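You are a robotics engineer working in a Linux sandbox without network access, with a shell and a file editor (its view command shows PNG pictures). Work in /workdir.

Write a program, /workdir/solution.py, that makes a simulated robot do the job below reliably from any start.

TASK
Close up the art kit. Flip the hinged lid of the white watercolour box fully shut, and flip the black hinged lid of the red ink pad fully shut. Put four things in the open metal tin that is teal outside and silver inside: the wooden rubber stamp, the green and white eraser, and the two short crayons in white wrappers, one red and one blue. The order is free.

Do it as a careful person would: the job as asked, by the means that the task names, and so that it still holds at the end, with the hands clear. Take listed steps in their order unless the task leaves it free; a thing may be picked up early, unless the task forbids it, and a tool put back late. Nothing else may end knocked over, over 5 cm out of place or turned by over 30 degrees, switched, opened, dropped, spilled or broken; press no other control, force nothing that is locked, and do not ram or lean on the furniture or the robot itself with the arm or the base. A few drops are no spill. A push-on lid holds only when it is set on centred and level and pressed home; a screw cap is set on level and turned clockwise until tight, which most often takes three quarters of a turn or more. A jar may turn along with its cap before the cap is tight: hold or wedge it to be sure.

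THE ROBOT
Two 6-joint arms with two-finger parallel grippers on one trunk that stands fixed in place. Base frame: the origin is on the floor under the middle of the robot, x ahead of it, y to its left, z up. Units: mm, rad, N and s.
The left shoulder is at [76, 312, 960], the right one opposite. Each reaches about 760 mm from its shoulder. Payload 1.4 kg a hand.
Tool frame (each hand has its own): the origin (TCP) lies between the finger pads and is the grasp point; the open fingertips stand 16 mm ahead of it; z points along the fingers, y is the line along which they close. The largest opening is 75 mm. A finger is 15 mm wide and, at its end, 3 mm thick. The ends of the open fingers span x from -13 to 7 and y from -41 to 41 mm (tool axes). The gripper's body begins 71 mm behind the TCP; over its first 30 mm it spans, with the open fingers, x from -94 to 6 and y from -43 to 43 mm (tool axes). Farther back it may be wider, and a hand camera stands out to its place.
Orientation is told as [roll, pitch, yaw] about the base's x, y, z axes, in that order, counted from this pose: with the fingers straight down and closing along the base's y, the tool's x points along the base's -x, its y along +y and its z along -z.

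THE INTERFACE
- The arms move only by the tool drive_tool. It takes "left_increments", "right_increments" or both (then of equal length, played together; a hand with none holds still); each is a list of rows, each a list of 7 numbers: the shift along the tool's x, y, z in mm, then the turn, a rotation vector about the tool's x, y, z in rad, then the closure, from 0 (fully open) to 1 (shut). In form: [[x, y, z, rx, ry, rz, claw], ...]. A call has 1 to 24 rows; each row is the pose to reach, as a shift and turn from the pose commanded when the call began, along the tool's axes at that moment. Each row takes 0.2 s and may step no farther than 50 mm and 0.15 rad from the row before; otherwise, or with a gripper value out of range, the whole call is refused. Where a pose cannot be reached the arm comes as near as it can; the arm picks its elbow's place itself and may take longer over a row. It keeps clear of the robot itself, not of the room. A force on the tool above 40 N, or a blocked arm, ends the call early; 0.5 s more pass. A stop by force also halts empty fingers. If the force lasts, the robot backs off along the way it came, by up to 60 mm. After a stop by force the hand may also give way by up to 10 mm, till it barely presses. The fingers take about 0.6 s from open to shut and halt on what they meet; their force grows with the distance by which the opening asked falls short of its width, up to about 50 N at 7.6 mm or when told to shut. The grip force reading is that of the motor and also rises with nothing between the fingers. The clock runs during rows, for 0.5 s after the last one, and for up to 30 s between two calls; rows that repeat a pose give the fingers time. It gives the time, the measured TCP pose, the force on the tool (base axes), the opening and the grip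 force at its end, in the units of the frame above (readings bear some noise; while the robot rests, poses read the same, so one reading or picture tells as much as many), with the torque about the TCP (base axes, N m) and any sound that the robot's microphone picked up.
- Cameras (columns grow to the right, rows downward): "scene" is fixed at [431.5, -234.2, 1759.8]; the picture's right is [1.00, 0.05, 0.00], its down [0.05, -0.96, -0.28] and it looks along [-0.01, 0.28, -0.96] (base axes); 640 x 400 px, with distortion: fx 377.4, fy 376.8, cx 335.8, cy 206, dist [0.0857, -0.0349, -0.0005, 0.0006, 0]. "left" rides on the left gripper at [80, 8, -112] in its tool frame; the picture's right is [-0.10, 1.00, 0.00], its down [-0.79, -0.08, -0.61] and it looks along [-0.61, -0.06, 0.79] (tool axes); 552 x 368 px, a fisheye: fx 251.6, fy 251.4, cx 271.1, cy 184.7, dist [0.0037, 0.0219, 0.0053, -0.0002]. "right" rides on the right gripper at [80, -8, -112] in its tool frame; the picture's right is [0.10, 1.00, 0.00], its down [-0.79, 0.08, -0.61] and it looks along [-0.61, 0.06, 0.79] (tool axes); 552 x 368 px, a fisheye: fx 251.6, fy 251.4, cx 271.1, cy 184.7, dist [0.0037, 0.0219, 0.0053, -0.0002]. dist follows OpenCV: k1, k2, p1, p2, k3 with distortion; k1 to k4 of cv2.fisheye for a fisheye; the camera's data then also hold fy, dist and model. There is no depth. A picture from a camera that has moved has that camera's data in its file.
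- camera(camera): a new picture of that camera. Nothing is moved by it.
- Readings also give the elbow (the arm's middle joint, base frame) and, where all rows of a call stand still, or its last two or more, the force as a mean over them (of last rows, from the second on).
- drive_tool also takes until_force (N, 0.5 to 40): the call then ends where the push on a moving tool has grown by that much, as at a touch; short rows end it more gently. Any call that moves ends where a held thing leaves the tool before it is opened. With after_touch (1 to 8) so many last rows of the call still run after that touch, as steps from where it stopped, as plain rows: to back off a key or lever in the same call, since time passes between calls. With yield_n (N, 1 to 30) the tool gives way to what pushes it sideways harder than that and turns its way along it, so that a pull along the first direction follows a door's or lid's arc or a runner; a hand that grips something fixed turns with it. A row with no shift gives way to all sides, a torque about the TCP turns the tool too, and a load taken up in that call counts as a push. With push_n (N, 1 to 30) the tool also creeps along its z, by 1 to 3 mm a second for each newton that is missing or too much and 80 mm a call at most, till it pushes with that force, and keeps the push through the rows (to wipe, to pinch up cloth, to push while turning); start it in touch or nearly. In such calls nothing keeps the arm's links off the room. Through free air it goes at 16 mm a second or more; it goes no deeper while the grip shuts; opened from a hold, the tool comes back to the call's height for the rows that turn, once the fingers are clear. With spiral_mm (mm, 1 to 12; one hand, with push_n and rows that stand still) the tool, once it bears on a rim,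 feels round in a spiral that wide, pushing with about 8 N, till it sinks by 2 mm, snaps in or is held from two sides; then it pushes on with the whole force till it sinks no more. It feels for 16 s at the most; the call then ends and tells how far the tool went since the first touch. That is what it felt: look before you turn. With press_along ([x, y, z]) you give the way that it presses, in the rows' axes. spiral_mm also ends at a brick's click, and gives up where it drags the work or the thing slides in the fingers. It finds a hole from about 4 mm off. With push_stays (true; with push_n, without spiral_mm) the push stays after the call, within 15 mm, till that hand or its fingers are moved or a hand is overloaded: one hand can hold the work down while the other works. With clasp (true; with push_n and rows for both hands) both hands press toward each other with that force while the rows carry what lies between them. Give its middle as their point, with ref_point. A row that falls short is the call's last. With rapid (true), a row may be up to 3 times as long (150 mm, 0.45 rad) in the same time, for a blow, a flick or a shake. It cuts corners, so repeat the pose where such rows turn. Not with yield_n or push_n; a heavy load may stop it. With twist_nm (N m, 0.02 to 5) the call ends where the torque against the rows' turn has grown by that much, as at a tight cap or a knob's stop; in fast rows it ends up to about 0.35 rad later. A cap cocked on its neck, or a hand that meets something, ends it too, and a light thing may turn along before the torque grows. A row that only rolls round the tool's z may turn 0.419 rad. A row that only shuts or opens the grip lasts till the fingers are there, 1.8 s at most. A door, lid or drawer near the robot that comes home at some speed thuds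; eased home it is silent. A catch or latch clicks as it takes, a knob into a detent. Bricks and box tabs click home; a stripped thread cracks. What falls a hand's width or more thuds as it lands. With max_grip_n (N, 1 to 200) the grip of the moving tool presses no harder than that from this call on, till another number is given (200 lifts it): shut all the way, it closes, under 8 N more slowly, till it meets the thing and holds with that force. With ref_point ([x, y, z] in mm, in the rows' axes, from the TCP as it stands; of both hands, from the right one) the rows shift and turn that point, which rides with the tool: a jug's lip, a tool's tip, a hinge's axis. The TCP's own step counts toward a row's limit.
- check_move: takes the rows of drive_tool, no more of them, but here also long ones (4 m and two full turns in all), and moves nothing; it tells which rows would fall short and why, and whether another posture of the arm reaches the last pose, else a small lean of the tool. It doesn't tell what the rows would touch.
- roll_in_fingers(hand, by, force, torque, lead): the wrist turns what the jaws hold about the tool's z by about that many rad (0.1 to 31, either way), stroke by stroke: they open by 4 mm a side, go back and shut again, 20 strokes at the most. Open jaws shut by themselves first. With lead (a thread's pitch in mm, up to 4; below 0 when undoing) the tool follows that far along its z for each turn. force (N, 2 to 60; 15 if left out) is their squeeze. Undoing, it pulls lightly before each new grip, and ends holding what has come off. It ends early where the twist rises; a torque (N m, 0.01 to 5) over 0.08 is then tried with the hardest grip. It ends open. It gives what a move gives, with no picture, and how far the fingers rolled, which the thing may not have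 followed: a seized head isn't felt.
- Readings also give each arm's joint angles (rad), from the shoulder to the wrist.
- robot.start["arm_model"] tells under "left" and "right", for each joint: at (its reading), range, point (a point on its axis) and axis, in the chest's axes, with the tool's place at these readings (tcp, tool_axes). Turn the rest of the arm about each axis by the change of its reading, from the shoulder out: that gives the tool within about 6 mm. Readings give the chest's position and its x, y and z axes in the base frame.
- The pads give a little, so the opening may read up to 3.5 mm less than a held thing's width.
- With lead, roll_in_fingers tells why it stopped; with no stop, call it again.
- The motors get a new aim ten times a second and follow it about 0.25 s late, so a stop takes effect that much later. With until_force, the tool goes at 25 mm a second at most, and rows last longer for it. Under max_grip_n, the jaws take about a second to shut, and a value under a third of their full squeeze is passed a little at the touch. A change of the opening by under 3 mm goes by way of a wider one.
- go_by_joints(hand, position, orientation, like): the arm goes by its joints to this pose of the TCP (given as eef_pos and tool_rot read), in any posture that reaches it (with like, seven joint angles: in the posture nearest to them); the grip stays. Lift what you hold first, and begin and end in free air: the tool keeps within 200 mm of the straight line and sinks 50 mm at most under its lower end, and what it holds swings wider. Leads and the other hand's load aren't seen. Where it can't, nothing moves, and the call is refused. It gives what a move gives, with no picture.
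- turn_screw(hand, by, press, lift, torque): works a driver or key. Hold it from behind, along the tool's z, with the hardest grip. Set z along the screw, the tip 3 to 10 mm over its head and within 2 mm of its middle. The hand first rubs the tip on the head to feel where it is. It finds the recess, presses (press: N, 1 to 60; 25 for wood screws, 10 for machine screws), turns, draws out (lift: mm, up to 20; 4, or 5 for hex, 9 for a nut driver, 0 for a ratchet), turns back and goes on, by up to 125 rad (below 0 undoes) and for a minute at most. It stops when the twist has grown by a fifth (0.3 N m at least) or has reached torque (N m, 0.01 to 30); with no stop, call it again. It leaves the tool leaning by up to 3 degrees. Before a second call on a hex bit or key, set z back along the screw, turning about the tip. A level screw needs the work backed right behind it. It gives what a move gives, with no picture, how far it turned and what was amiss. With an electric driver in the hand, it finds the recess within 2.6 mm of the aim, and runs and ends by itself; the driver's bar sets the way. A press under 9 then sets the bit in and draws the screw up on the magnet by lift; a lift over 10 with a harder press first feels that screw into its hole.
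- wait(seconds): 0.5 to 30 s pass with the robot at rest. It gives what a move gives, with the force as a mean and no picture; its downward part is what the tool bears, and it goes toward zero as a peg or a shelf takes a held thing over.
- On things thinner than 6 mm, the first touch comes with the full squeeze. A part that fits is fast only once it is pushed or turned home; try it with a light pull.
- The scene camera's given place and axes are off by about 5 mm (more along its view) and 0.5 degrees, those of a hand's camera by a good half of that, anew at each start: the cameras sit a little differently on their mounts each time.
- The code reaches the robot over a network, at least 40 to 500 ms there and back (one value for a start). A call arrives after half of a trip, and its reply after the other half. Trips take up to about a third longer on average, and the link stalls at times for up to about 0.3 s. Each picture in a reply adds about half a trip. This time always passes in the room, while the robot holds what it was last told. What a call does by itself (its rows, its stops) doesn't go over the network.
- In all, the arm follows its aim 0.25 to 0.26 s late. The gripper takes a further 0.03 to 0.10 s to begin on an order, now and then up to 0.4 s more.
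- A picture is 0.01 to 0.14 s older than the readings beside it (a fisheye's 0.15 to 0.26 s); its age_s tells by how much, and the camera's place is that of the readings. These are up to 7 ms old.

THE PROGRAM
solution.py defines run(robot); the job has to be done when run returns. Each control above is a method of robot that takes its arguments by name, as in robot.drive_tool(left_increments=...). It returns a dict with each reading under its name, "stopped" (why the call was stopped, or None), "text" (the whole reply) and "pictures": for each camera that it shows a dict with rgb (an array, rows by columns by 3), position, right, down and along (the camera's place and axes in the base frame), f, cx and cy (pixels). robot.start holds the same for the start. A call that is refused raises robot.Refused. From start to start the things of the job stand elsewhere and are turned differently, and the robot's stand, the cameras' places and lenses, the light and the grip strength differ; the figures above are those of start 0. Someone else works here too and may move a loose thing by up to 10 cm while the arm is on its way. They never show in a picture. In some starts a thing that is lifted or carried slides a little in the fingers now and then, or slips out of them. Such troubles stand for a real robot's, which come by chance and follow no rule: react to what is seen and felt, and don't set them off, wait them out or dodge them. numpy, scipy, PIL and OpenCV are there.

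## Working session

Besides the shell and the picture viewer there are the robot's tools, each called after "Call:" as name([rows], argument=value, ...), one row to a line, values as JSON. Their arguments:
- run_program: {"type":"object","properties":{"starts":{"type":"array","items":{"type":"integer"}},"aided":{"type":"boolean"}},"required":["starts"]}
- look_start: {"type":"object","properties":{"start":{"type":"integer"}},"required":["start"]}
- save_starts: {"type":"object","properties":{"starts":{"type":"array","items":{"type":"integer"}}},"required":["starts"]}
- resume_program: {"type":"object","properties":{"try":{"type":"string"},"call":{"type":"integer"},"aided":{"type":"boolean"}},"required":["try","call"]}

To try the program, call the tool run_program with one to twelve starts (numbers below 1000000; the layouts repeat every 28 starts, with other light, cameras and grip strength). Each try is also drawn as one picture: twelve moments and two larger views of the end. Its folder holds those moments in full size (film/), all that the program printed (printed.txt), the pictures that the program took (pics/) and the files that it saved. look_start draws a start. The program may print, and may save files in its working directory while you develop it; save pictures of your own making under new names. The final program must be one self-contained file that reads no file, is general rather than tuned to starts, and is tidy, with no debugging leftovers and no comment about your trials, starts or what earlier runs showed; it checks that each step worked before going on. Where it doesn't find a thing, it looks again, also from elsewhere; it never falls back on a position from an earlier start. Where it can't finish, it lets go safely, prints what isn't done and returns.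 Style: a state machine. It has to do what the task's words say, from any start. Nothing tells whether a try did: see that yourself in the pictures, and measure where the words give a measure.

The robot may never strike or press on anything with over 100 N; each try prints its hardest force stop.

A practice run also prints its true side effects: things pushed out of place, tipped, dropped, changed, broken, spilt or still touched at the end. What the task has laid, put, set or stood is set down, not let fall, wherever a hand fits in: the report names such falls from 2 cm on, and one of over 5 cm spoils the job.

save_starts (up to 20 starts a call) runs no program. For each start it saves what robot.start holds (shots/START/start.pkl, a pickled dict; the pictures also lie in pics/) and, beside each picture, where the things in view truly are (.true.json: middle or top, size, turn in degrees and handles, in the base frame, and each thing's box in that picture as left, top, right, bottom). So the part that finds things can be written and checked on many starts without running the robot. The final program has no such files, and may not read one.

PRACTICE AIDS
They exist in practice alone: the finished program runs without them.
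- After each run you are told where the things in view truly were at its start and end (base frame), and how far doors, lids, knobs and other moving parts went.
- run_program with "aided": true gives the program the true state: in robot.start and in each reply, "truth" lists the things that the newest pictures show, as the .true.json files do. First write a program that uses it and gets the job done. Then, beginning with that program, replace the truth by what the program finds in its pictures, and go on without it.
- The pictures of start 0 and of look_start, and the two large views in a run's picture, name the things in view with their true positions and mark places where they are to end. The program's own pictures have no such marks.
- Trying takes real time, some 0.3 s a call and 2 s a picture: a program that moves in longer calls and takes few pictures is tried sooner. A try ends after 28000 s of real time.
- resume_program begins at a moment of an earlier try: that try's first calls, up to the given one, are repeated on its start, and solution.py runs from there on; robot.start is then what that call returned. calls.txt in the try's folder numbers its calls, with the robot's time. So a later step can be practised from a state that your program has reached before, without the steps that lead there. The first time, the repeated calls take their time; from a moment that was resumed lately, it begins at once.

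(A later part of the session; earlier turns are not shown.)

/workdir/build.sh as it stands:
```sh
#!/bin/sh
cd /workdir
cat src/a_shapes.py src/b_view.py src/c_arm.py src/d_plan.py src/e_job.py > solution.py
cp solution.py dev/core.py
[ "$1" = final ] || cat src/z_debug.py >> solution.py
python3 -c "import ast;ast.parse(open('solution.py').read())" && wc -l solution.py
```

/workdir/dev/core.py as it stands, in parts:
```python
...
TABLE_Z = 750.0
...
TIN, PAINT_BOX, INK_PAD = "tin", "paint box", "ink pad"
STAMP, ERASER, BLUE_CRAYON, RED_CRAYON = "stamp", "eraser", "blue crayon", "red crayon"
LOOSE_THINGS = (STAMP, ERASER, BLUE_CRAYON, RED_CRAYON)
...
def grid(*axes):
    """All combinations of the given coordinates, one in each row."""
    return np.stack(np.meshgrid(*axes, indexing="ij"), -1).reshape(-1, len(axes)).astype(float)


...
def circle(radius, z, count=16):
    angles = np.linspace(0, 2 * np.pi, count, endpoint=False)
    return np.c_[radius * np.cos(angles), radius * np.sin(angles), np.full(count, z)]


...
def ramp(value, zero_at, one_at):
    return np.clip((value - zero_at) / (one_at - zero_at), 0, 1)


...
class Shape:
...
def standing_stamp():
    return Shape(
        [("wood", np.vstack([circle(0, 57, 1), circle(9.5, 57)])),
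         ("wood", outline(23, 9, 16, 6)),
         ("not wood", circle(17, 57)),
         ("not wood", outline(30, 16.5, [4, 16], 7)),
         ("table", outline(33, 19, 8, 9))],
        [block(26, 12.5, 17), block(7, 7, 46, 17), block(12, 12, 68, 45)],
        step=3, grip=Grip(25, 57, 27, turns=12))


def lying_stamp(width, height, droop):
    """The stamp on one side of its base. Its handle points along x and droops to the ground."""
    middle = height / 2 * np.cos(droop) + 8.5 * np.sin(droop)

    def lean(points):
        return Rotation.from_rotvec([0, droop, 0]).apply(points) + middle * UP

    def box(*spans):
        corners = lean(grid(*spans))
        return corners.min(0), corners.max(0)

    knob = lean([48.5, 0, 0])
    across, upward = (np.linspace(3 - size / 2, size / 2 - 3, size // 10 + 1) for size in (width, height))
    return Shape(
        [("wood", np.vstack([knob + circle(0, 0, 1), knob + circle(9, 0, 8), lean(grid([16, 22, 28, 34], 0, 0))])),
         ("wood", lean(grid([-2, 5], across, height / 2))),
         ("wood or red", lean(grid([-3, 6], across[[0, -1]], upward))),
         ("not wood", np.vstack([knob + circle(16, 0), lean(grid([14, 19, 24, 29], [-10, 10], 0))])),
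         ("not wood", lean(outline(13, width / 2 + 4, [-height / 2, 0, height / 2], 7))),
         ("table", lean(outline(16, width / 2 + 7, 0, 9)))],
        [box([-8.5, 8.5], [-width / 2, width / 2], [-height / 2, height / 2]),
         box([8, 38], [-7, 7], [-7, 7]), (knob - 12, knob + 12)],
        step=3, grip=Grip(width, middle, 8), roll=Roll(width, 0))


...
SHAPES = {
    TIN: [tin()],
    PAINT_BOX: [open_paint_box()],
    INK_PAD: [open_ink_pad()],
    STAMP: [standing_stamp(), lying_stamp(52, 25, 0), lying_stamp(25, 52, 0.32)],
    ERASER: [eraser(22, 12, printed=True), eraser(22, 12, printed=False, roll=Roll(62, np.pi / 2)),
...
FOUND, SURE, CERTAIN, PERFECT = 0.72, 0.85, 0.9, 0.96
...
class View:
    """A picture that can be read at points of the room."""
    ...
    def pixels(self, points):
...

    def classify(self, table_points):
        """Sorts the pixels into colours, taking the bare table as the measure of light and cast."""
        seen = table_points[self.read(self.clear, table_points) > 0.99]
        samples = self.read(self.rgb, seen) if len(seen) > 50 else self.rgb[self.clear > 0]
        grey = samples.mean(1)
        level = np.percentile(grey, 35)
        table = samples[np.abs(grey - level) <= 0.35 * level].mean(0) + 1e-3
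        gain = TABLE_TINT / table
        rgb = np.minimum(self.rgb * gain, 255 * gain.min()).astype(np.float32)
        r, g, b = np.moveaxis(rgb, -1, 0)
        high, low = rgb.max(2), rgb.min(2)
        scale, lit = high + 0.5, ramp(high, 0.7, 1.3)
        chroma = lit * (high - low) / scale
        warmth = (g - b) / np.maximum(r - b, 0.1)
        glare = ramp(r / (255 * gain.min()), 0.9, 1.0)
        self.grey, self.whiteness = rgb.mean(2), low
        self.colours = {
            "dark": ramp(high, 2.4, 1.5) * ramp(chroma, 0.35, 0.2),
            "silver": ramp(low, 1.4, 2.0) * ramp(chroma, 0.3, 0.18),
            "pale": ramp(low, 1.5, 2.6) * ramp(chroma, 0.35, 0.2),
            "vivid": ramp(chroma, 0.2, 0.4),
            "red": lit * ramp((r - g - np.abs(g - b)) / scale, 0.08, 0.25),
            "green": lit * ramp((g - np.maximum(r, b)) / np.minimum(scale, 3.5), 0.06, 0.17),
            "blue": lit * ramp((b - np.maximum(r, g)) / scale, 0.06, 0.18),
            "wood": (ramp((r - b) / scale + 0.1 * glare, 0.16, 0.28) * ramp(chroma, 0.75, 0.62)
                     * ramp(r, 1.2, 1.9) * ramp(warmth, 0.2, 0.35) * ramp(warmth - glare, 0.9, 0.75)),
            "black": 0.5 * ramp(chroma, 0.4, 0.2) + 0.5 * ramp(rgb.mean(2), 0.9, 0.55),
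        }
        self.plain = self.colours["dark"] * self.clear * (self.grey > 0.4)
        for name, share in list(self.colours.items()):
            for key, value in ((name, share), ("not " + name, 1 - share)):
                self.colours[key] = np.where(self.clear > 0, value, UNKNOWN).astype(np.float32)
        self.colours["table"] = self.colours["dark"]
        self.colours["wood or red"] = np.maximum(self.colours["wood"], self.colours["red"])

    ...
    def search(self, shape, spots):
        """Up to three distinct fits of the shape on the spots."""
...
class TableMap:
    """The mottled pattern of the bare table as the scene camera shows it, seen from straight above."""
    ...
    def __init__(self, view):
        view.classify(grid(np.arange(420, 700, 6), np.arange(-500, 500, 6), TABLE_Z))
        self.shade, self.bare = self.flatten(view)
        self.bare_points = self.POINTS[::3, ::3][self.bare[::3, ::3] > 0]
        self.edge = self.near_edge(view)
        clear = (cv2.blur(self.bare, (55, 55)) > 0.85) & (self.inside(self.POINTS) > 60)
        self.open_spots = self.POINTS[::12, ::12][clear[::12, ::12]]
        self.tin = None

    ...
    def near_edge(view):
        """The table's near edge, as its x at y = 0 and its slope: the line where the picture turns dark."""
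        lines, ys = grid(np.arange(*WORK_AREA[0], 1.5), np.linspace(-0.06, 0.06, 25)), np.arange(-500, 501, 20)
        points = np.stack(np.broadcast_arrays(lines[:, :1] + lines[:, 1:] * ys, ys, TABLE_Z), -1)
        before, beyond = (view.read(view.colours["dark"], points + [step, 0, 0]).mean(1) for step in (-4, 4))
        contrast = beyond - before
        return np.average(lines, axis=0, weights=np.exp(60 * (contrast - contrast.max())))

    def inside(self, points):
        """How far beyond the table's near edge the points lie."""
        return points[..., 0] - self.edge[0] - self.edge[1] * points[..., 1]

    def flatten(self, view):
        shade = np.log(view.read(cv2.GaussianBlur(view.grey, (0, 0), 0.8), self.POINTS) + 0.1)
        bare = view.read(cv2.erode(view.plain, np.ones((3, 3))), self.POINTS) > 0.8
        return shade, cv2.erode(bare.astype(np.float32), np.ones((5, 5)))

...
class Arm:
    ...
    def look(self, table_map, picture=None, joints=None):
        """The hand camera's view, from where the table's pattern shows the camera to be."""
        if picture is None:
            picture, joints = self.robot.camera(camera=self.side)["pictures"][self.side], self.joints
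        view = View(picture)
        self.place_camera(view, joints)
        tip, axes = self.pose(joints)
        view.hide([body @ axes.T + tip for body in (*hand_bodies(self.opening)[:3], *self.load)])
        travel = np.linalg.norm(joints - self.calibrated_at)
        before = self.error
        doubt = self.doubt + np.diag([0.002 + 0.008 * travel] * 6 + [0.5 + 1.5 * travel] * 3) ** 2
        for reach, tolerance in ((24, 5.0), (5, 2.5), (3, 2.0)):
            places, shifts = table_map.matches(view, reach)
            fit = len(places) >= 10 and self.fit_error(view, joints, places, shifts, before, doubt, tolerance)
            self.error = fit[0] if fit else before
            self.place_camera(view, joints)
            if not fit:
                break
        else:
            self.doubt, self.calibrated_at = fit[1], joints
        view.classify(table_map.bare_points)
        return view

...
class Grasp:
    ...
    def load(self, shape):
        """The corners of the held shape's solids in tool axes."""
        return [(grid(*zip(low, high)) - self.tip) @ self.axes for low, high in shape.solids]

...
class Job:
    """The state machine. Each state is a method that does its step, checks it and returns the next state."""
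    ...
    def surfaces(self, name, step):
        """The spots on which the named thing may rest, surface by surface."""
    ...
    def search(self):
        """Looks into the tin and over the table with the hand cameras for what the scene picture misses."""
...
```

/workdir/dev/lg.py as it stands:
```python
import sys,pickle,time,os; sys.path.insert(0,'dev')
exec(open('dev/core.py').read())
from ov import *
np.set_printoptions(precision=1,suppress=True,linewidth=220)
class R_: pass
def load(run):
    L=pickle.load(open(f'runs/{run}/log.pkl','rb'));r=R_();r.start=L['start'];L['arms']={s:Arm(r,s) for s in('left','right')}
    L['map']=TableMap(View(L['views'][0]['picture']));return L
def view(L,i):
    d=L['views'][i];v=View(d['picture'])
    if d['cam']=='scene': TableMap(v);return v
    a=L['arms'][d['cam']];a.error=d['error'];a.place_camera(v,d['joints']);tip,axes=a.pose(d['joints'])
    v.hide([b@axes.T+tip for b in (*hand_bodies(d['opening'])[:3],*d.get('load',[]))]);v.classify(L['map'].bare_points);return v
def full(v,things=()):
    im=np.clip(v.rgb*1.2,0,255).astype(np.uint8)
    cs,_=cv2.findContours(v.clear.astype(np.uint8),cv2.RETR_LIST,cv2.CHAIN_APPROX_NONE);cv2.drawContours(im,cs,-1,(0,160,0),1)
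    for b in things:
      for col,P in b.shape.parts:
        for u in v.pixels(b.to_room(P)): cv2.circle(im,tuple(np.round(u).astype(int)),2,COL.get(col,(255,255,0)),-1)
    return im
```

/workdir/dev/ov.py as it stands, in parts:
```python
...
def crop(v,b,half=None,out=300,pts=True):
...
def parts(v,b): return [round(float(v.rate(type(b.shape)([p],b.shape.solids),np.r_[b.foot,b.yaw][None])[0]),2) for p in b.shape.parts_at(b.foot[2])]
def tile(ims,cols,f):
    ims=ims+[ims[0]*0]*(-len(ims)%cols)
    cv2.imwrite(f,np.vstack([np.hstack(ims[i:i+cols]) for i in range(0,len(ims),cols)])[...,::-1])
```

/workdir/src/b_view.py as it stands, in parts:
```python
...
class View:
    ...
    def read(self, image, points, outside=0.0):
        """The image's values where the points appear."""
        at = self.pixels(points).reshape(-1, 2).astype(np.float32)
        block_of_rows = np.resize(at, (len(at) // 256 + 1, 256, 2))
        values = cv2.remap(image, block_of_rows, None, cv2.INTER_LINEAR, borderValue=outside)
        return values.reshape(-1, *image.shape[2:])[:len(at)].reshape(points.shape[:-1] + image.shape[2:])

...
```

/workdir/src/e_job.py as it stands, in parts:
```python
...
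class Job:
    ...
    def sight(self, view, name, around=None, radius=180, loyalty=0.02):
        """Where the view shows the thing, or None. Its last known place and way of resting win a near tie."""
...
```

View /workdir/dev/m1.png

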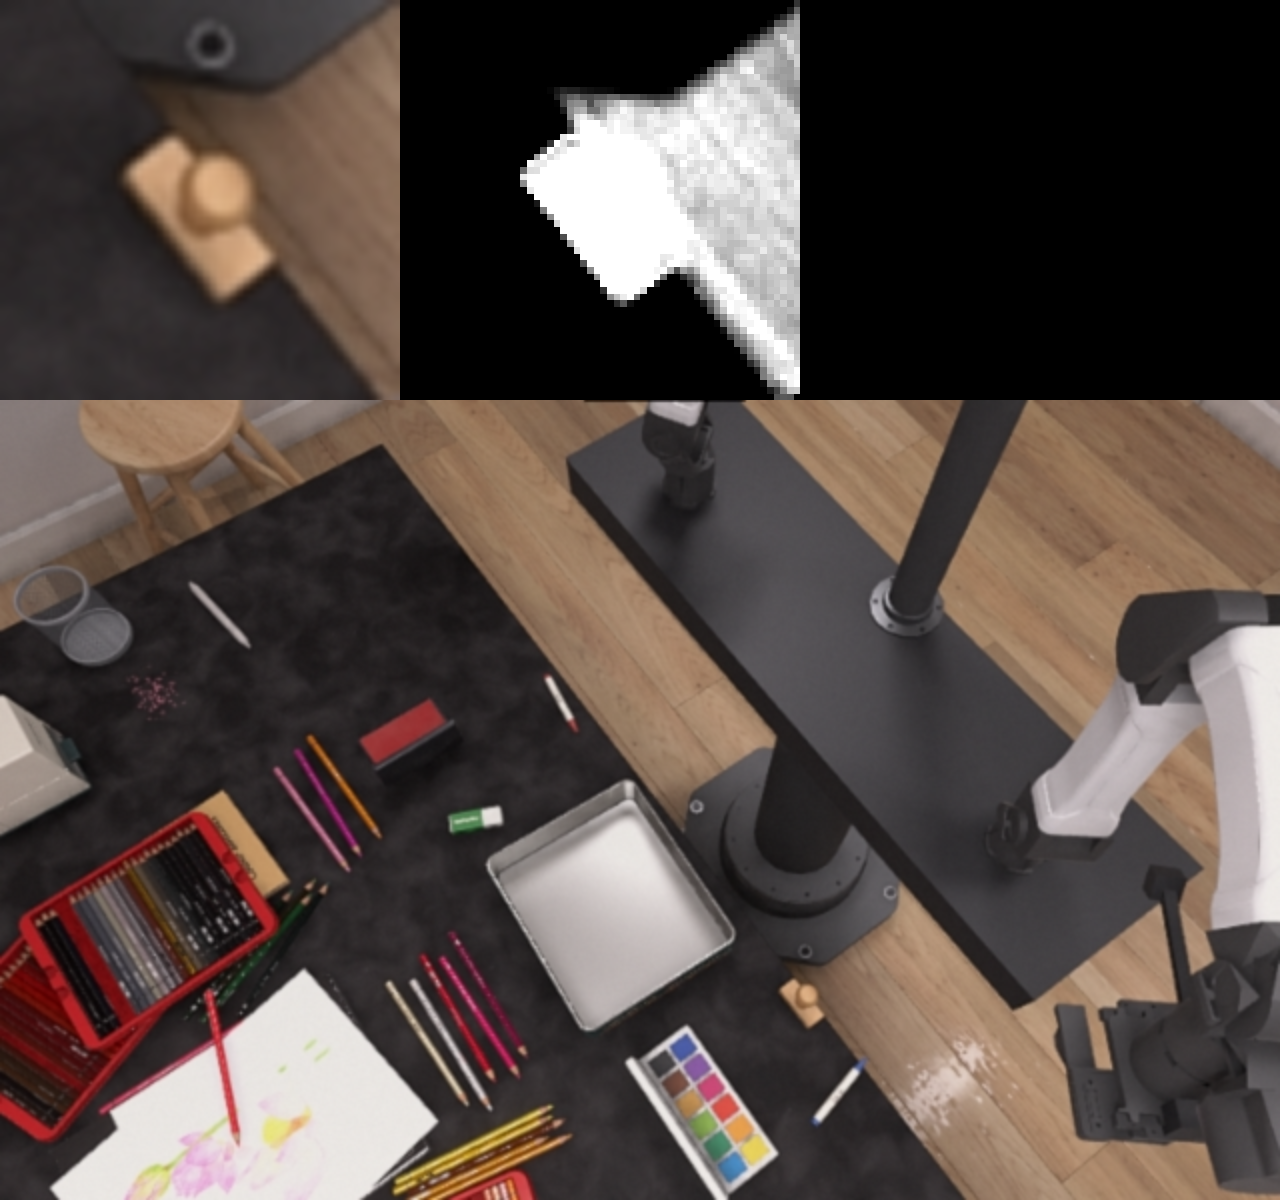

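Call:
save_starts(starts=[62,200,201,202,203,204,205,206,207,208,209,210,211,212,213,214,215,216,217,218])

```text
shots/62: start.pkl, pics/000_scene.true.json, pics/000_right.true.json, pics/000_left.true.json
shots/200: start.pkl, pics/000_scene.true.json, pics/000_right.true.json, pics/000_left.true.json
shots/201: start.pkl, pics/000_scene.true.json, pics/000_right.true.json, pics/000_left.true.json
shots/202: start.pkl, pics/000_scene.true.json, pics/000_right.true.json, pics/000_left.true.json
shots/203: start.pkl, pics/000_scene.true.json, pics/000_right.true.json, pics/000_left.true.json
shots/204: start.pkl, pics/000_scene.true.json, pics/000_right.true.json, pics/000_left.true.json
shots/205: start.pkl, pics/000_scene.true.json, pics/000_right.true.json, pics/000_left.true.json
shots/206: start.pkl, pics/000_scene.true.json, pics/000_right.true.json, pics/000_left.true.json
shots/207: start.pkl, pics/000_scene.true.json, pics/000_right.true.json, pics/000_left.true.json
shots/208: start.pkl, pics/000_scene.true.json, pics/000_right.true.json, pics/000_left.true.json
shots/209: start.pkl, pics/000_scene.true.json, pics/000_right.true.json, pics/000_left.true.json
shots/210: start.pkl, pics/000_scene.true.json, pics/000_right.true.json, pics/000_left.true.json
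shots/211: start.pkl, pics/000_scene.true.json, pics/000_right.true.json, pics/000_left.true.json
shots/212: start.pkl, pics/000_scene.true.json, pics/000_right.true.json, pics/000_left.true.json
shots/213: start.pkl, pics/000_scene.true.json, pics/000_right.true.json, pics/000_left.true.json
shots/214: start.pkl, pics/000_scene.true.json, pics/000_right.true.json, pics/000_left.true.json
shots/215: start.pkl, pics/000_scene.true.json, pics/000_right.true.json, pics/000_left.true.json
shots/216: start.pkl, pics/000_scene.true.json, pics/000_right.true.json, pics/000_left.true.json
shots/217: start.pkl, pics/000_scene.true.json, pics/000_right.true.json, pics/000_left.true.json
shots/218: start.pkl, pics/000_scene.true.json, pics/000_right.true.json, pics/000_left.true.json
```

Call:
save_starts(starts=[219,220,221,222,223,224,225,226,227,228,229,230,231,232,233,234,235,236,237,238])

```text
shots/219: start.pkl, pics/000_scene.true.json, pics/000_right.true.json, pics/000_left.true.json
shots/220: start.pkl, pics/000_scene.true.json, pics/000_right.true.json, pics/000_left.true.json
shots/221: start.pkl, pics/000_scene.true.json, pics/000_right.true.json, pics/000_left.true.json
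shots/222: start.pkl, pics/000_scene.true.json, pics/000_right.true.json, pics/000_left.true.json
shots/223: start.pkl, pics/000_scene.true.json, pics/000_right.true.json, pics/000_left.true.json
shots/224: start.pkl, pics/000_scene.true.json, pics/000_right.true.json, pics/000_left.true.json
shots/225: start.pkl, pics/000_scene.true.json, pics/000_right.true.json, pics/000_left.true.json
shots/226: start.pkl, pics/000_scene.true.json, pics/000_right.true.json, pics/000_left.true.json
shots/227: start.pkl, pics/000_scene.true.json, pics/000_right.true.json, pics/000_left.true.json
shots/228: start.pkl, pics/000_scene.true.json, pics/000_right.true.json, pics/000_left.true.json
shots/229: start.pkl, pics/000_scene.true.json, pics/000_right.true.json, pics/000_left.true.json
shots/230: start.pkl, pics/000_scene.true.json, pics/000_right.true.json, pics/000_left.true.json
shots/231: start.pkl, pics/000_scene.true.json, pics/000_right.true.json, pics/000_left.true.json
shots/232: start.pkl, pics/000_scene.true.json, pics/000_right.true.json, pics/000_left.true.json
shots/233: start.pkl, pics/000_scene.true.json, pics/000_right.true.json, pics/000_left.true.json
shots/234: start.pkl, pics/000_scene.true.json, pics/000_right.true.json, pics/000_left.true.json
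shots/235: start.pkl, pics/000_scene.true.json, pics/000_right.true.json, pics/000_left.true.json
shots/236: start.pkl, pics/000_scene.true.json, pics/000_right.true.json, pics/000_left.true.json
shots/237: start.pkl, pics/000_scene.true.json, pics/000_right.true.json, pics/000_left.true.json
shots/238: start.pkl, pics/000_scene.true.json, pics/000_right.true.json, pics/000_left.true.json
```

```bash
cd /workdir && cat dev/st1.py; cat dev/ov.py | head -50; ls shots | wc -l; ls shots/0 shots/0/pics
```

```text
from lg import *
SH=SHAPES[STAMP]
def sc(v,c,r,z):
    o=[]
    for sh in SH:
        sp=grid(*[np.arange(*a,3) for a in WORK_AREA],z);sp=sp[np.linalg.norm(sp[:,:2]-c[:2],axis=1)<r]
        o.append(max([f.score for f in v.search(sh,sp)],default=0))
    return o
for run in sys.argv[1:]:
    L=load(run);o=[];last=None
    for (j,n,k,f,y,s) in L['finds']:
        if n!=STAMP: continue
        cam=L['views'][j]['cam'][0]
        if run.startswith('013'):
            if j not in(6,9,13,14,31,32,34,35,37,57,60,61,68,79,82): continue
            k='-'
        elif cam=='s' and last is not None and np.linalg.norm(last-f)<5: continue
        if cam=='s': last=f
        x=sc(view(L,j),f,100,f[2])
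        o.append(f"v{j}{cam}{'T' if f[2]>751 else ''}[{k}] "+'/'.join(f'{100*a:.0f}' for a in x))
    print(run,' | '.join(o),flush=True)
import numpy as np,cv2
COL={'red':(255,0,0),'green':(0,255,0),'blue':(0,80,255),'pale':(255,0,255),'silver':(255,0,255),'wood':(255,128,0),'vivid':(0,0,0),'dark':(0,255,255),'table':(0,255,255)}
def crop(v,b,half=None,out=300,pts=True):
    S=np.array(b.shape.solids);lo,hi=S[:,0].min(0),S[:,1].max(0)
    C=v.pixels(b.to_room(np.array([[x,y,z] for x in(lo[0],hi[0]) for y in(lo[1],hi[1]) for z in(lo[2],hi[2])])))
    c=(C.min(0)+C.max(0))/2;half=half or np.ptp(C,axis=0).max()*.72;k=out/2/half
    im=cv2.warpAffine(np.clip(v.rgb*1.25,0,255).astype(np.uint8),np.array([[k,0,out/2-k*c[0]],[0,k,out/2-k*c[1]]]),(out,out),flags=cv2.INTER_CUBIC)
    if pts:
      for col,P in b.shape.parts:
        for u in v.pixels(b.to_room(P)): cv2.circle(im,tuple(np.round((u-c)*k+out/2).astype(int)),1,COL.get(col,(255,255,0)),-1)
    return im
def parts(v,b): return [round(float(v.rate(type(b.shape)([p],b.shape.solids),np.r_[b.foot,b.yaw][None])[0]),2) for p in b.shape.parts_at(b.foot[2])]
def tile(ims,cols,f):
    ims=ims+[ims[0]*0]*(-len(ims)%cols)
    cv2.imwrite(f,np.vstack([np.hstack(ims[i:i+cols]) for i in range(0,len(ims),cols)])[...,::-1])
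68
shots/0:
pics
start.pkl

shots/0/pics:
000_left.json
000_left.png
000_left.true.json
000_right.json
000_right.png
000_right.true.json
000_scene.json
000_scene.png
000_scene.true.json
```

```bash
cd /workdir && export OMP_NUM_THREADS=1 OPENBLAS_NUM_THREADS=1; cp dev/core.py dev/core_019.py; python3 - <<'E'
import sys; sys.path.insert(0,'dev'); from ed import *
sub('b_view','''    def classify(self, table_points):
        """Sorts the pixels into colours, taking the bare table as the measure of light and cast."""
''','''    def classify(self, table_points, floor_outline=None):
        """Sorts the pixels into colours, taking the bare table as the measure of light and cast.
        The wooden floor that shows past the table's edge counts as background."""
        floor = np.zeros_like(self.clear)
        if floor_outline is not None:
            cv2.fillPoly(floor, [self.pixels(floor_outline).astype(np.int32)], 1)
''')
sub('b_view','''        self.grey, self.whiteness = rgb.mean(2), low
        self.colours = {
            "dark": ramp(high, 2.4, 1.5) * ramp(chroma, 0.35, 0.2),
''','''        dark = ramp(high, 2.4, 1.5) * ramp(chroma, 0.35, 0.2)
        wood = (ramp((r - b) / scale + 0.1 * glare, 0.16, 0.28) * ramp(chroma, 0.75, 0.62)
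                * ramp(r, 1.2, 1.9) * ramp(warmth, 0.2, 0.35) * ramp(warmth - glare, 0.9, 0.75))
        self.grey, self.whiteness = rgb.mean(2), low
        self.plain = dark * self.clear * (self.grey > 0.4)
        self.colours = {
            "table": np.maximum(dark, floor),
''')
sub('b_view','''            "wood": (ramp((r - b) / scale + 0.1 * glare, 0.16, 0.28) * ramp(chroma, 0.75, 0.62)
                     * ramp(r, 1.2, 1.9) * ramp(warmth, 0.2, 0.35) * ramp(warmth - glare, 0.9, 0.75)),
''','''            "wood": wood * (1 - floor),
            "wood or floor": wood,
''')
sub('b_view','''        self.plain = self.colours["dark"] * self.clear * (self.grey > 0.4)
''','')
sub('b_view','''        self.colours["table"] = self.colours["dark"]
''','')
sub('b_view','''        view.classify(grid(np.arange(420, 700, 6), np.arange(-500, 500, 6), TABLE_Z))
        self.shade, self.bare = self.flatten(view)
        self.bare_points = self.POINTS[::3, ::3][self.bare[::3, ::3] > 0]
        self.edge = self.near_edge(view)
''','''        middle = grid(np.arange(420, 700, 6), np.arange(-500, 500, 6), TABLE_Z)
        view.classify(middle)
        self.shade, self.bare = self.flatten(view)
        self.bare_points = self.POINTS[::3, ::3][self.bare[::3, ::3] > 0]
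        self.edge = self.near_edge(view)
        brink = grid(0, np.arange(-720, 761, 20), TABLE_Z)
        brink[:, 0] = 5 - self.inside(brink)
        self.floor = np.vstack([brink, brink[::-1] - [300, 0, 0]])
        view.classify(middle, self.floor)
''')
sub('b_view','view.colours["dark"], points','view.colours["table"], points')
sub('c_arm','view.classify(table_map.bare_points)','view.classify(table_map.bare_points, table_map.floor)')
sub('a_shapes','''        [("wood", np.vstack([circle(0, 57, 1), circle(9.5, 57)])),''','''        [("wood or floor", np.vstack([circle(0, 57, 1), circle(9.5, 57)])),''')
sub('a_shapes','''        [("wood", np.vstack([knob + circle(0, 0, 1), knob + circle(9, 0, 8), lean(grid([16, 22, 28, 34], 0, 0))])),''','''        [("wood or floor", np.vstack([knob, knob + circle(9, 0, 8), lean(grid([16, 22, 28, 34], 0, 0))])),''')
E
./build.sh; sed -i "s/v.classify(L\['map'\].bare_points)/v.classify(L['map'].bare_points,L['map'].floor)/" dev/lg.py; sed -i "s/'wood':(255,128,0)/'wood':(255,128,0),'wood or floor':(255,128,0)/" dev/ov.py
python3 -c "
import json;print(json.dumps(json.load(open('shots/62/pics/000_scene.true.json')))[:900])"
cat > dev/sc1.py <<'E'
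# sc1.py starts... : scene detection against the truth; score of the true fit and of the best false one
from lg import *
import json
TN={TIN:'pencil tin',PAINT_BOX:'box of watercolours',INK_PAD:'ink pad',STAMP:'rubber stamp',ERASER:'eraser',BLUE_CRAYON:'crayon',RED_CRAYON:'crayon'}
for s in sys.argv[1:]:
    r=R_();r.start=pickle.load(open(f'shots/{s}/start.pkl','rb'));job=Job(r)
    T=json.load(open(f'shots/{s}/pics/000_scene.true.json'));T=T if isinstance(T,list) else T['things']
    v=View(r.start['pictures']['scene']);job.map=TableMap(v);o=[];off=None
    for name in (TIN,PAINT_BOX,INK_PAD,*LOOSE_THINGS):
        fits=[(k,f) for k,sh in enumerate(SHAPES[name]) for sp in job.surfaces(name,sh.step) for f in v.search(sh,sp)]
        c=[x for x in T if x['name']==TN[name] and 'centre' in x]
        if name==BLUE_CRAYON: c=[x for x in c if x['centre'][1]>100]
        if name==RED_CRAYON: c=[x for x in c if x['centre'][1]<100]
        d=lambda f:np.linalg.norm(f.foot[:2]-c[0]['centre'][:2]-(0 if off is None else off)) if c else 999
        ok=lambda k,f:k==0 and d(f)<(40 if off is None else 18) and abs(np.cos(f.yaw-np.radians(c[0]['yaw'])))>.9
        true=max([f.score for k,f in fits if ok(k,f)],default=0)
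        near=max([f.score for k,f in fits if not ok(k,f) and d(f)<45],default=0)
        far=max([f.score for k,f in fits if d(f)>=45],default=0)
        best=max(fits,key=lambda kf:kf[1].score+.04*(kf[0]==0),default=None)
        if best and best[1].score>=FOUND: job.known[name]=best[1]
        if name==TIN and best and c: off=best[1].foot[:2]-c[0]['centre'][:2]
        flag='' if best and ok(*best) and true>=.85 else ('!' if c else '?')
        o.append(f"{flag}{name[:3]} {100*true:.0f}/{100*near:.0f}/{100*far:.0f}")
    print(s,f'edge {job.map.edge[0]:.0f}',' '.join(o),flush=True)
E
(python3 dev/sc1.py 62 $(seq 200 218) > dev/c1.txt & python3 dev/sc1.py $(seq 219 238) > dev/c2.txt; wait); cat dev/c1.txt dev/c2.txt
```

```text
1445 solution.py
{"time_s": 0.0, "things": [{"name": "paint box lid", "centre": [529.0, 320.0, 792.0], "handles": [[529.0, 320.0, 825.0]], "moves": "turns", "axis": [0.0, 1.0, 0.0], "pivot": [520.0, 320.0, 758.0], "now": 95.0, "shut_open": [0.0, 180.0], "box": [313, 328, 364, 402]}, {"name": "ink pad lid", "centre": [530.0, -208.0, 793.0], "handles": [[530.0, -204.0, 829.0]], "moves": "turns", "axis": [-1.0, 0.0, 0.0], "pivot": [530.0, -220.0, 758.0], "now": 100.1, "shut_open": [0.0, 180.0], "box": [186, 159, 232, 194]}, {"name": "rubber stamp", "centre": [335.0, 294.0, 784.0], "size": [52.0, 25.0, 68.0], "yaw": 91.0, "tilt": 0, "foot_top_z": [750.0, 818.0], "box": [389, 290, 412, 314]}, {"name": "tin", "top": [447.0, 79.0, 754.0], "size": [226.0, 192.0], "yaw": 87.0}, {"name": "eraser", "centre": [518.0, -112.0, 756.0], "size": [62.0, 22.0, 12.0], "yaw": 156.0, "tilt": 0, "foot_top_z": [750.0, 762.0], "
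62 edge 328 tin 100/0/0 pai 98/0/0 ink 99/0/0 !sta 93/98/80 era 98/91/86 blu 100/0/67 red 93/0/50
200 edge 324 tin 100/0/0 pai 99/0/0 ink 99/0/0 sta 99/80/90 !era 91/98/87 blu 100/0/64 red 99/0/54
201 edge 425 tin 100/0/0 pai 89/0/0 ink 95/0/0 sta 97/84/84 era 90/82/85 blu 96/0/0 !red 75/0/53
202 edge 323 tin 100/0/0 pai 97/0/0 ink 96/0/0 sta 96/96/86 era 95/87/91 blu 95/0/0 !red 73/0/64
203 edge 376 tin 87/0/0 pai 98/0/0 ink 96/0/0 sta 99/82/93 era 100/97/89 blu 99/0/65 !red 0/0/59
204 edge 419 tin 100/0/0 ?pai 0/0/98 ink 99/0/0 !sta 93/90/95 era 99/96/86 blu 99/0/54 red 93/0/55
205 edge 424 tin 100/0/0 pai 98/0/0 ink 87/76/0 sta 96/91/91 era 97/91/90 blu 100/0/0 red 99/0/55
206 edge 368 tin 100/0/0 pai 98/0/0 ink 97/0/0 sta 97/85/80 era 93/89/87 blu 100/0/0 red 94/0/53
207 edge 367 tin 100/0/0 pai 97/0/0 ink 98/0/0 sta 99/84/91 era 99/91/86 blu 100/0/46 !red 0/0/62
208 edge 374 tin 100/0/0 pai 98/0/0 ink 88/78/0 sta 99/85/96 era 100/82/87 blu 100/0/0 !red 0/0/58
209 edge 365 tin 97/0/0 pai 98/0/0 ink 98/0/0 sta 97/82/81 !era 0/63/87 blu 100/0/0 red 90/0/49
210 edge 368 tin 100/0/0 pai 94/0/0 ?ink 0/0/92 sta 99/90/94 era 94/90/85 blu 92/0/0 red 92/0/50
211 edge 416 tin 100/0/0 pai 94/0/0 ink 98/0/0 sta 96/86/86 era 98/97/85 blu 99/0/53 red 89/0/56
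212 edge 314 tin 100/0/0 pai 97/0/0 ink 90/0/0 sta 99/91/95 era 95/89/85 !blu 0/0/0 !red 79/0/68
213 edge 371 tin 100/0/0 pai 98/0/0 ink 99/0/0 sta 99/82/83 era 98/81/86 blu 100/0/58 red 100/0/54
214 edge 367 tin 100/0/0 pai 98/0/0 ink 96/0/0 sta 99/91/83 era 99/92/88 blu 100/0/68 red 99/0/61
215 edge 373 tin 99/0/0 pai 96/0/0 ink 87/77/0 sta 99/81/96 era 98/91/87 blu 100/0/0 red 100/0/53
216 edge 421 tin 94/0/0 pai 95/0/0 ink 93/0/0 sta 99/81/82 era 91/90/85 blu 97/0/0 red 93/0/54
217 edge 363 tin 99/0/0 pai 98/0/0 ink 92/0/0 sta 99/79/91 era 100/92/87 blu 100/0/0 red 98/0/53
218 edge 367 tin 100/0/0 pai 97/0/0 ink 91/0/0 sta 99/84/89 era 92/84/87 blu 96/0/0 red 96/0/57
219 edge 383 tin 100/89/0 pai 96/0/0 ink 96/0/0 sta 98/83/92 era 96/91/85 blu 98/0/50 red 92/0/54
220 edge 369 tin 92/0/0 pai 98/0/0 ink 94/0/0 sta 98/92/94 era 97/92/85 blu 100/0/0 red 92/0/54
221 edge 387 tin 100/0/0 pai 97/0/0 ink 99/0/0 sta 99/83/97 era 96/96/85 blu 99/0/0 !red 0/0/53
222 edge 372 tin 99/0/0 pai 97/0/0 ink 92/0/0 sta 99/83/97 era 100/94/85 blu 98/0/61 red 99/0/55
223 edge 367 tin 97/0/0 pai 96/0/0 ink 98/0/0 sta 98/83/89 era 94/88/85 blu 100/0/0 red 93/0/51
224 edge 367 tin 95/0/0 pai 98/0/0 ink 99/0/0 sta 98/89/88 era 99/91/87 blu 100/0/68 !red 0/0/59
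225 edge 375 tin 99/0/0 pai 98/0/0 ink 92/0/0 sta 94/92/93 era 100/87/85 blu 100/0/57 red 99/0/55
226 edge 634 !tin 0/0/63 !pai 0/0/0 !ink 0/0/90 !sta 0/0/74 !era 0/0/0 !blu 0/0/0 !red 0/0/0
227 edge 376 tin 100/0/0 pai 96/0/0 ink 96/0/0 sta 98/83/82 era 99/99/86 blu 97/0/0 !red 80/0/58
228 edge 318 !tin 85/0/71 pai 96/0/0 ink 97/0/0 sta 93/84/89 era 99/83/91 !blu 0/91/0 red 95/0/50
229 edge 429 tin 100/0/0 pai 96/0/0 ink 97/0/0 sta 99/80/97 era 94/86/86 blu 97/0/0 !red 78/0/56
230 edge 308 tin 100/0/0 pai 98/0/0 ink 98/0/0 !sta 95/100/95 era 98/90/87 blu 97/0/0 !red 71/0/71
231 edge 376 tin 89/0/0 pai 97/0/0 ink 99/0/0 sta 99/86/95 era 97/99/86 blu 100/0/67 red 98/0/57
232 edge 428 tin 100/0/0 pai 97/0/0 ink 89/77/0 sta 95/92/95 era 98/90/86 blu 99/0/61 red 100/0/58
233 edge 422 tin 100/90/0 pai 95/0/0 ink 96/0/0 sta 98/89/85 era 97/92/86 blu 99/0/0 !red 82/0/55
234 edge 378 tin 100/0/0 pai 98/0/0 ink 87/77/0 sta 99/81/95 era 98/92/88 blu 99/0/0 red 99/0/54
235 edge 370 tin 93/0/0 pai 96/0/0 ink 95/0/0 sta 98/81/89 era 91/84/89 blu 96/0/0 red 99/0/55
236 edge 371 tin 99/0/0 pai 89/0/0 !ink 85/0/76 !sta 95/83/97 era 89/81/91 !blu 82/0/0 !red 0/0/53
237 edge 367 tin 96/0/0 pai 97/0/0 ink 94/0/0 sta 98/83/77 era 99/98/86 blu 99/0/63 red 99/0/53
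238 edge 366 tin 100/0/0 pai 99/0/0 ink 96/0/0 sta 99/91/97 era 98/93/88 blu 100/0/0 red 99/0/57
```

```bash
cd /workdir && export OMP_NUM_THREADS=1 OPENBLAS_NUM_THREADS=1; cat > dev/sc2.py <<'E'
# sc2.py name starts... : crops of the best fits in the scene picture
from lg import *
name={'s':STAMP,'e':ERASER,'r':RED_CRAYON,'b':BLUE_CRAYON,'t':TIN,'i':INK_PAD}[sys.argv[1]];ims=[]
for s in sys.argv[2:]:
    r=R_();r.start=pickle.load(open(f'shots/{s}/start.pkl','rb'));job=Job(r)
    v=View(r.start['pictures']['scene']);job.map=TableMap(v)
    for n in (TIN,PAINT_BOX,INK_PAD):
        p=job.sight(v,n)
        if p: job.known[n]=p
    fits=sorted([(k,f) for k,sh in enumerate(SHAPES[name]) for sp in job.surfaces(name,sh.step) for f in v.search(sh,sp)],key=lambda kf:-kf[1].score)[:4]
    for k,f in fits:
        c=crop(v,f,half=22,out=300);cv2.putText(c,f'{s} /{k} {f.score:.2f} {f.foot.round().astype(int)} in{job.map.inside(f.foot):.0f}',(3,14),0,.45,(0,255,0),1);cv2.putText(c,str(parts(v,f)),(3,292),0,.4,(0,255,0),1);ims.append(c)
    ims+=[np.zeros((300,300,3),np.uint8)]*(4-len(fits))
tile(ims,4,'dev/m1.png')
E
python3 dev/sc2.py s 62 221 236 230
```

```text
(no output)
```

View /workdir/dev/m1.png

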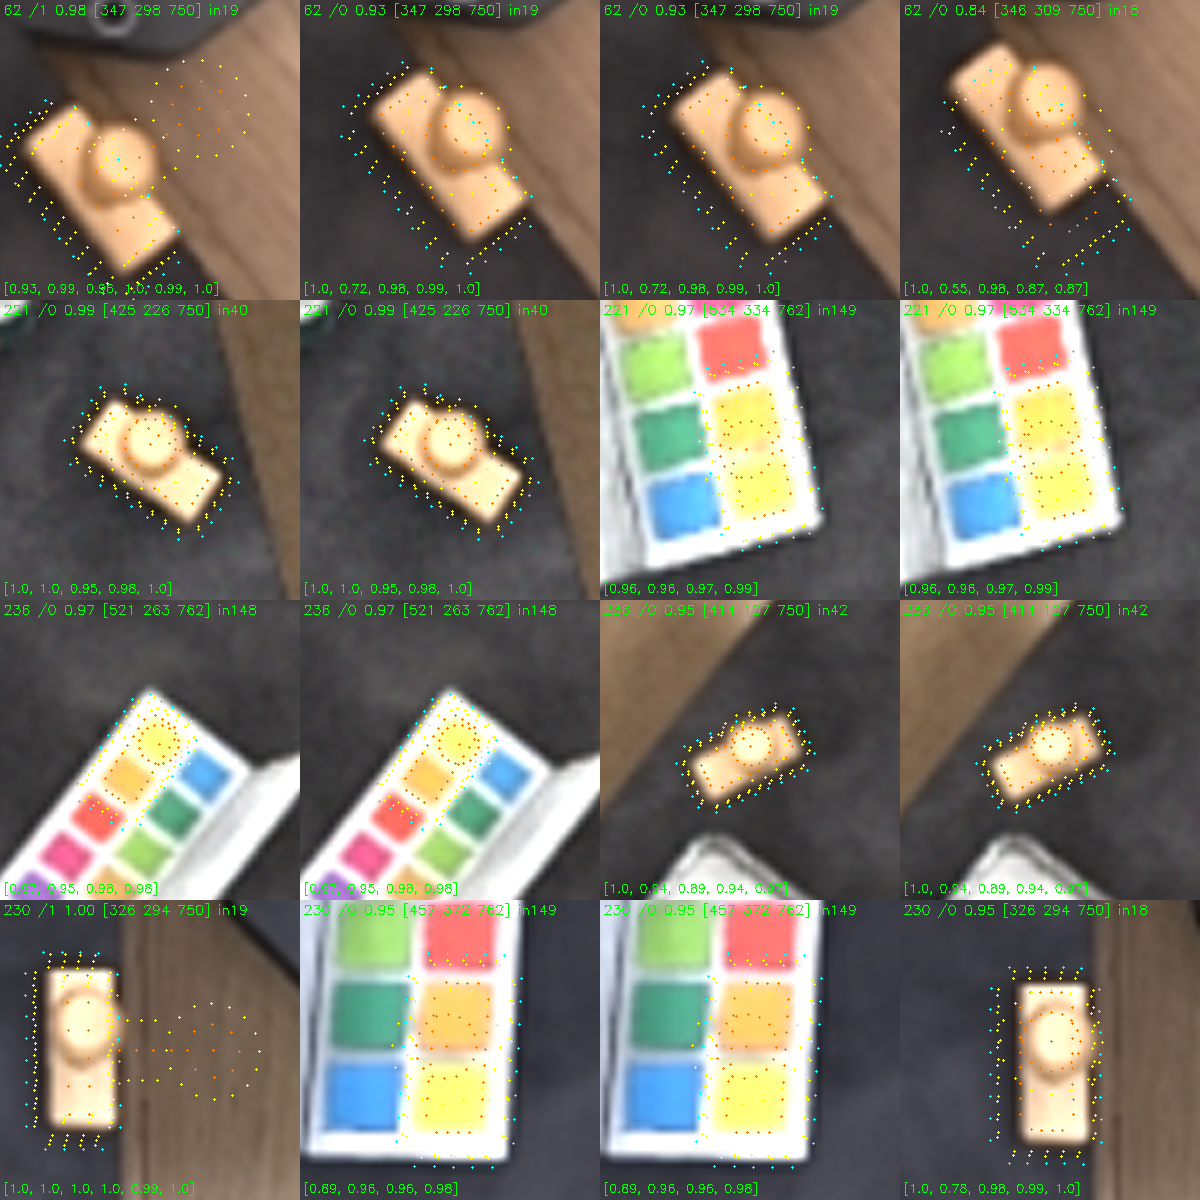

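View /workdir/shots/226/pics/000_scene.png

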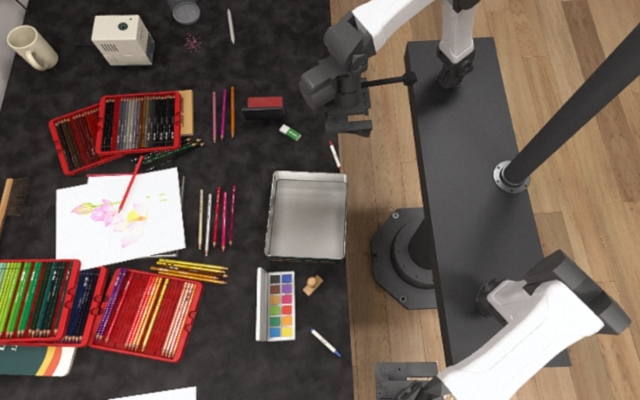

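```bash
cd /workdir && export OMP_NUM_THREADS=1 OPENBLAS_NUM_THREADS=1; python3 - <<'E'
import sys; sys.path.insert(0,'dev')
from lg import *
st=pickle.load(open('shots/226/start.pkl','rb'));p=st['pictures']['scene']
print({k:v for k,v in p.items() if k!='rgb'})
v=View(p);mid=grid(np.arange(420, 700, 6), np.arange(-500, 500, 6), TABLE_Z);v.classify(mid)
im=full(v)
for u in v.pixels(mid[::7]): cv2.circle(im,tuple(np.round(u).astype(int)),1,(0,255,0),-1)
g=lambda a:np.dstack([(np.clip(a,0,1)*255).astype(np.uint8)]*3)
tile([im,g(v.colours['table']),g(v.colours['silver']),g(v.grey/4)],2,'dev/m1.png')
print(np.percentile(v.read(v.rgb,mid).mean(1),[10,35,50,70]))
E
```

```text
{'position': array([ 413.9,  393. , 1780.7]), 'right': array([-1. ,  0.1,  0. ]), 'down': array([ 0.1,  0.9, -0.4]), 'along': array([-0. , -0.4, -0.9]), 'f': 403.2, 'cx': 335.8, 'cy': 206.0, 'fy': 402.6, 'dist': array([ 0.1, -0. , -0. ,  0. ,  0. ]), 'model': 'radial', 'age_s': 0.103}
[32.8 42.4 48.  58.5]
```

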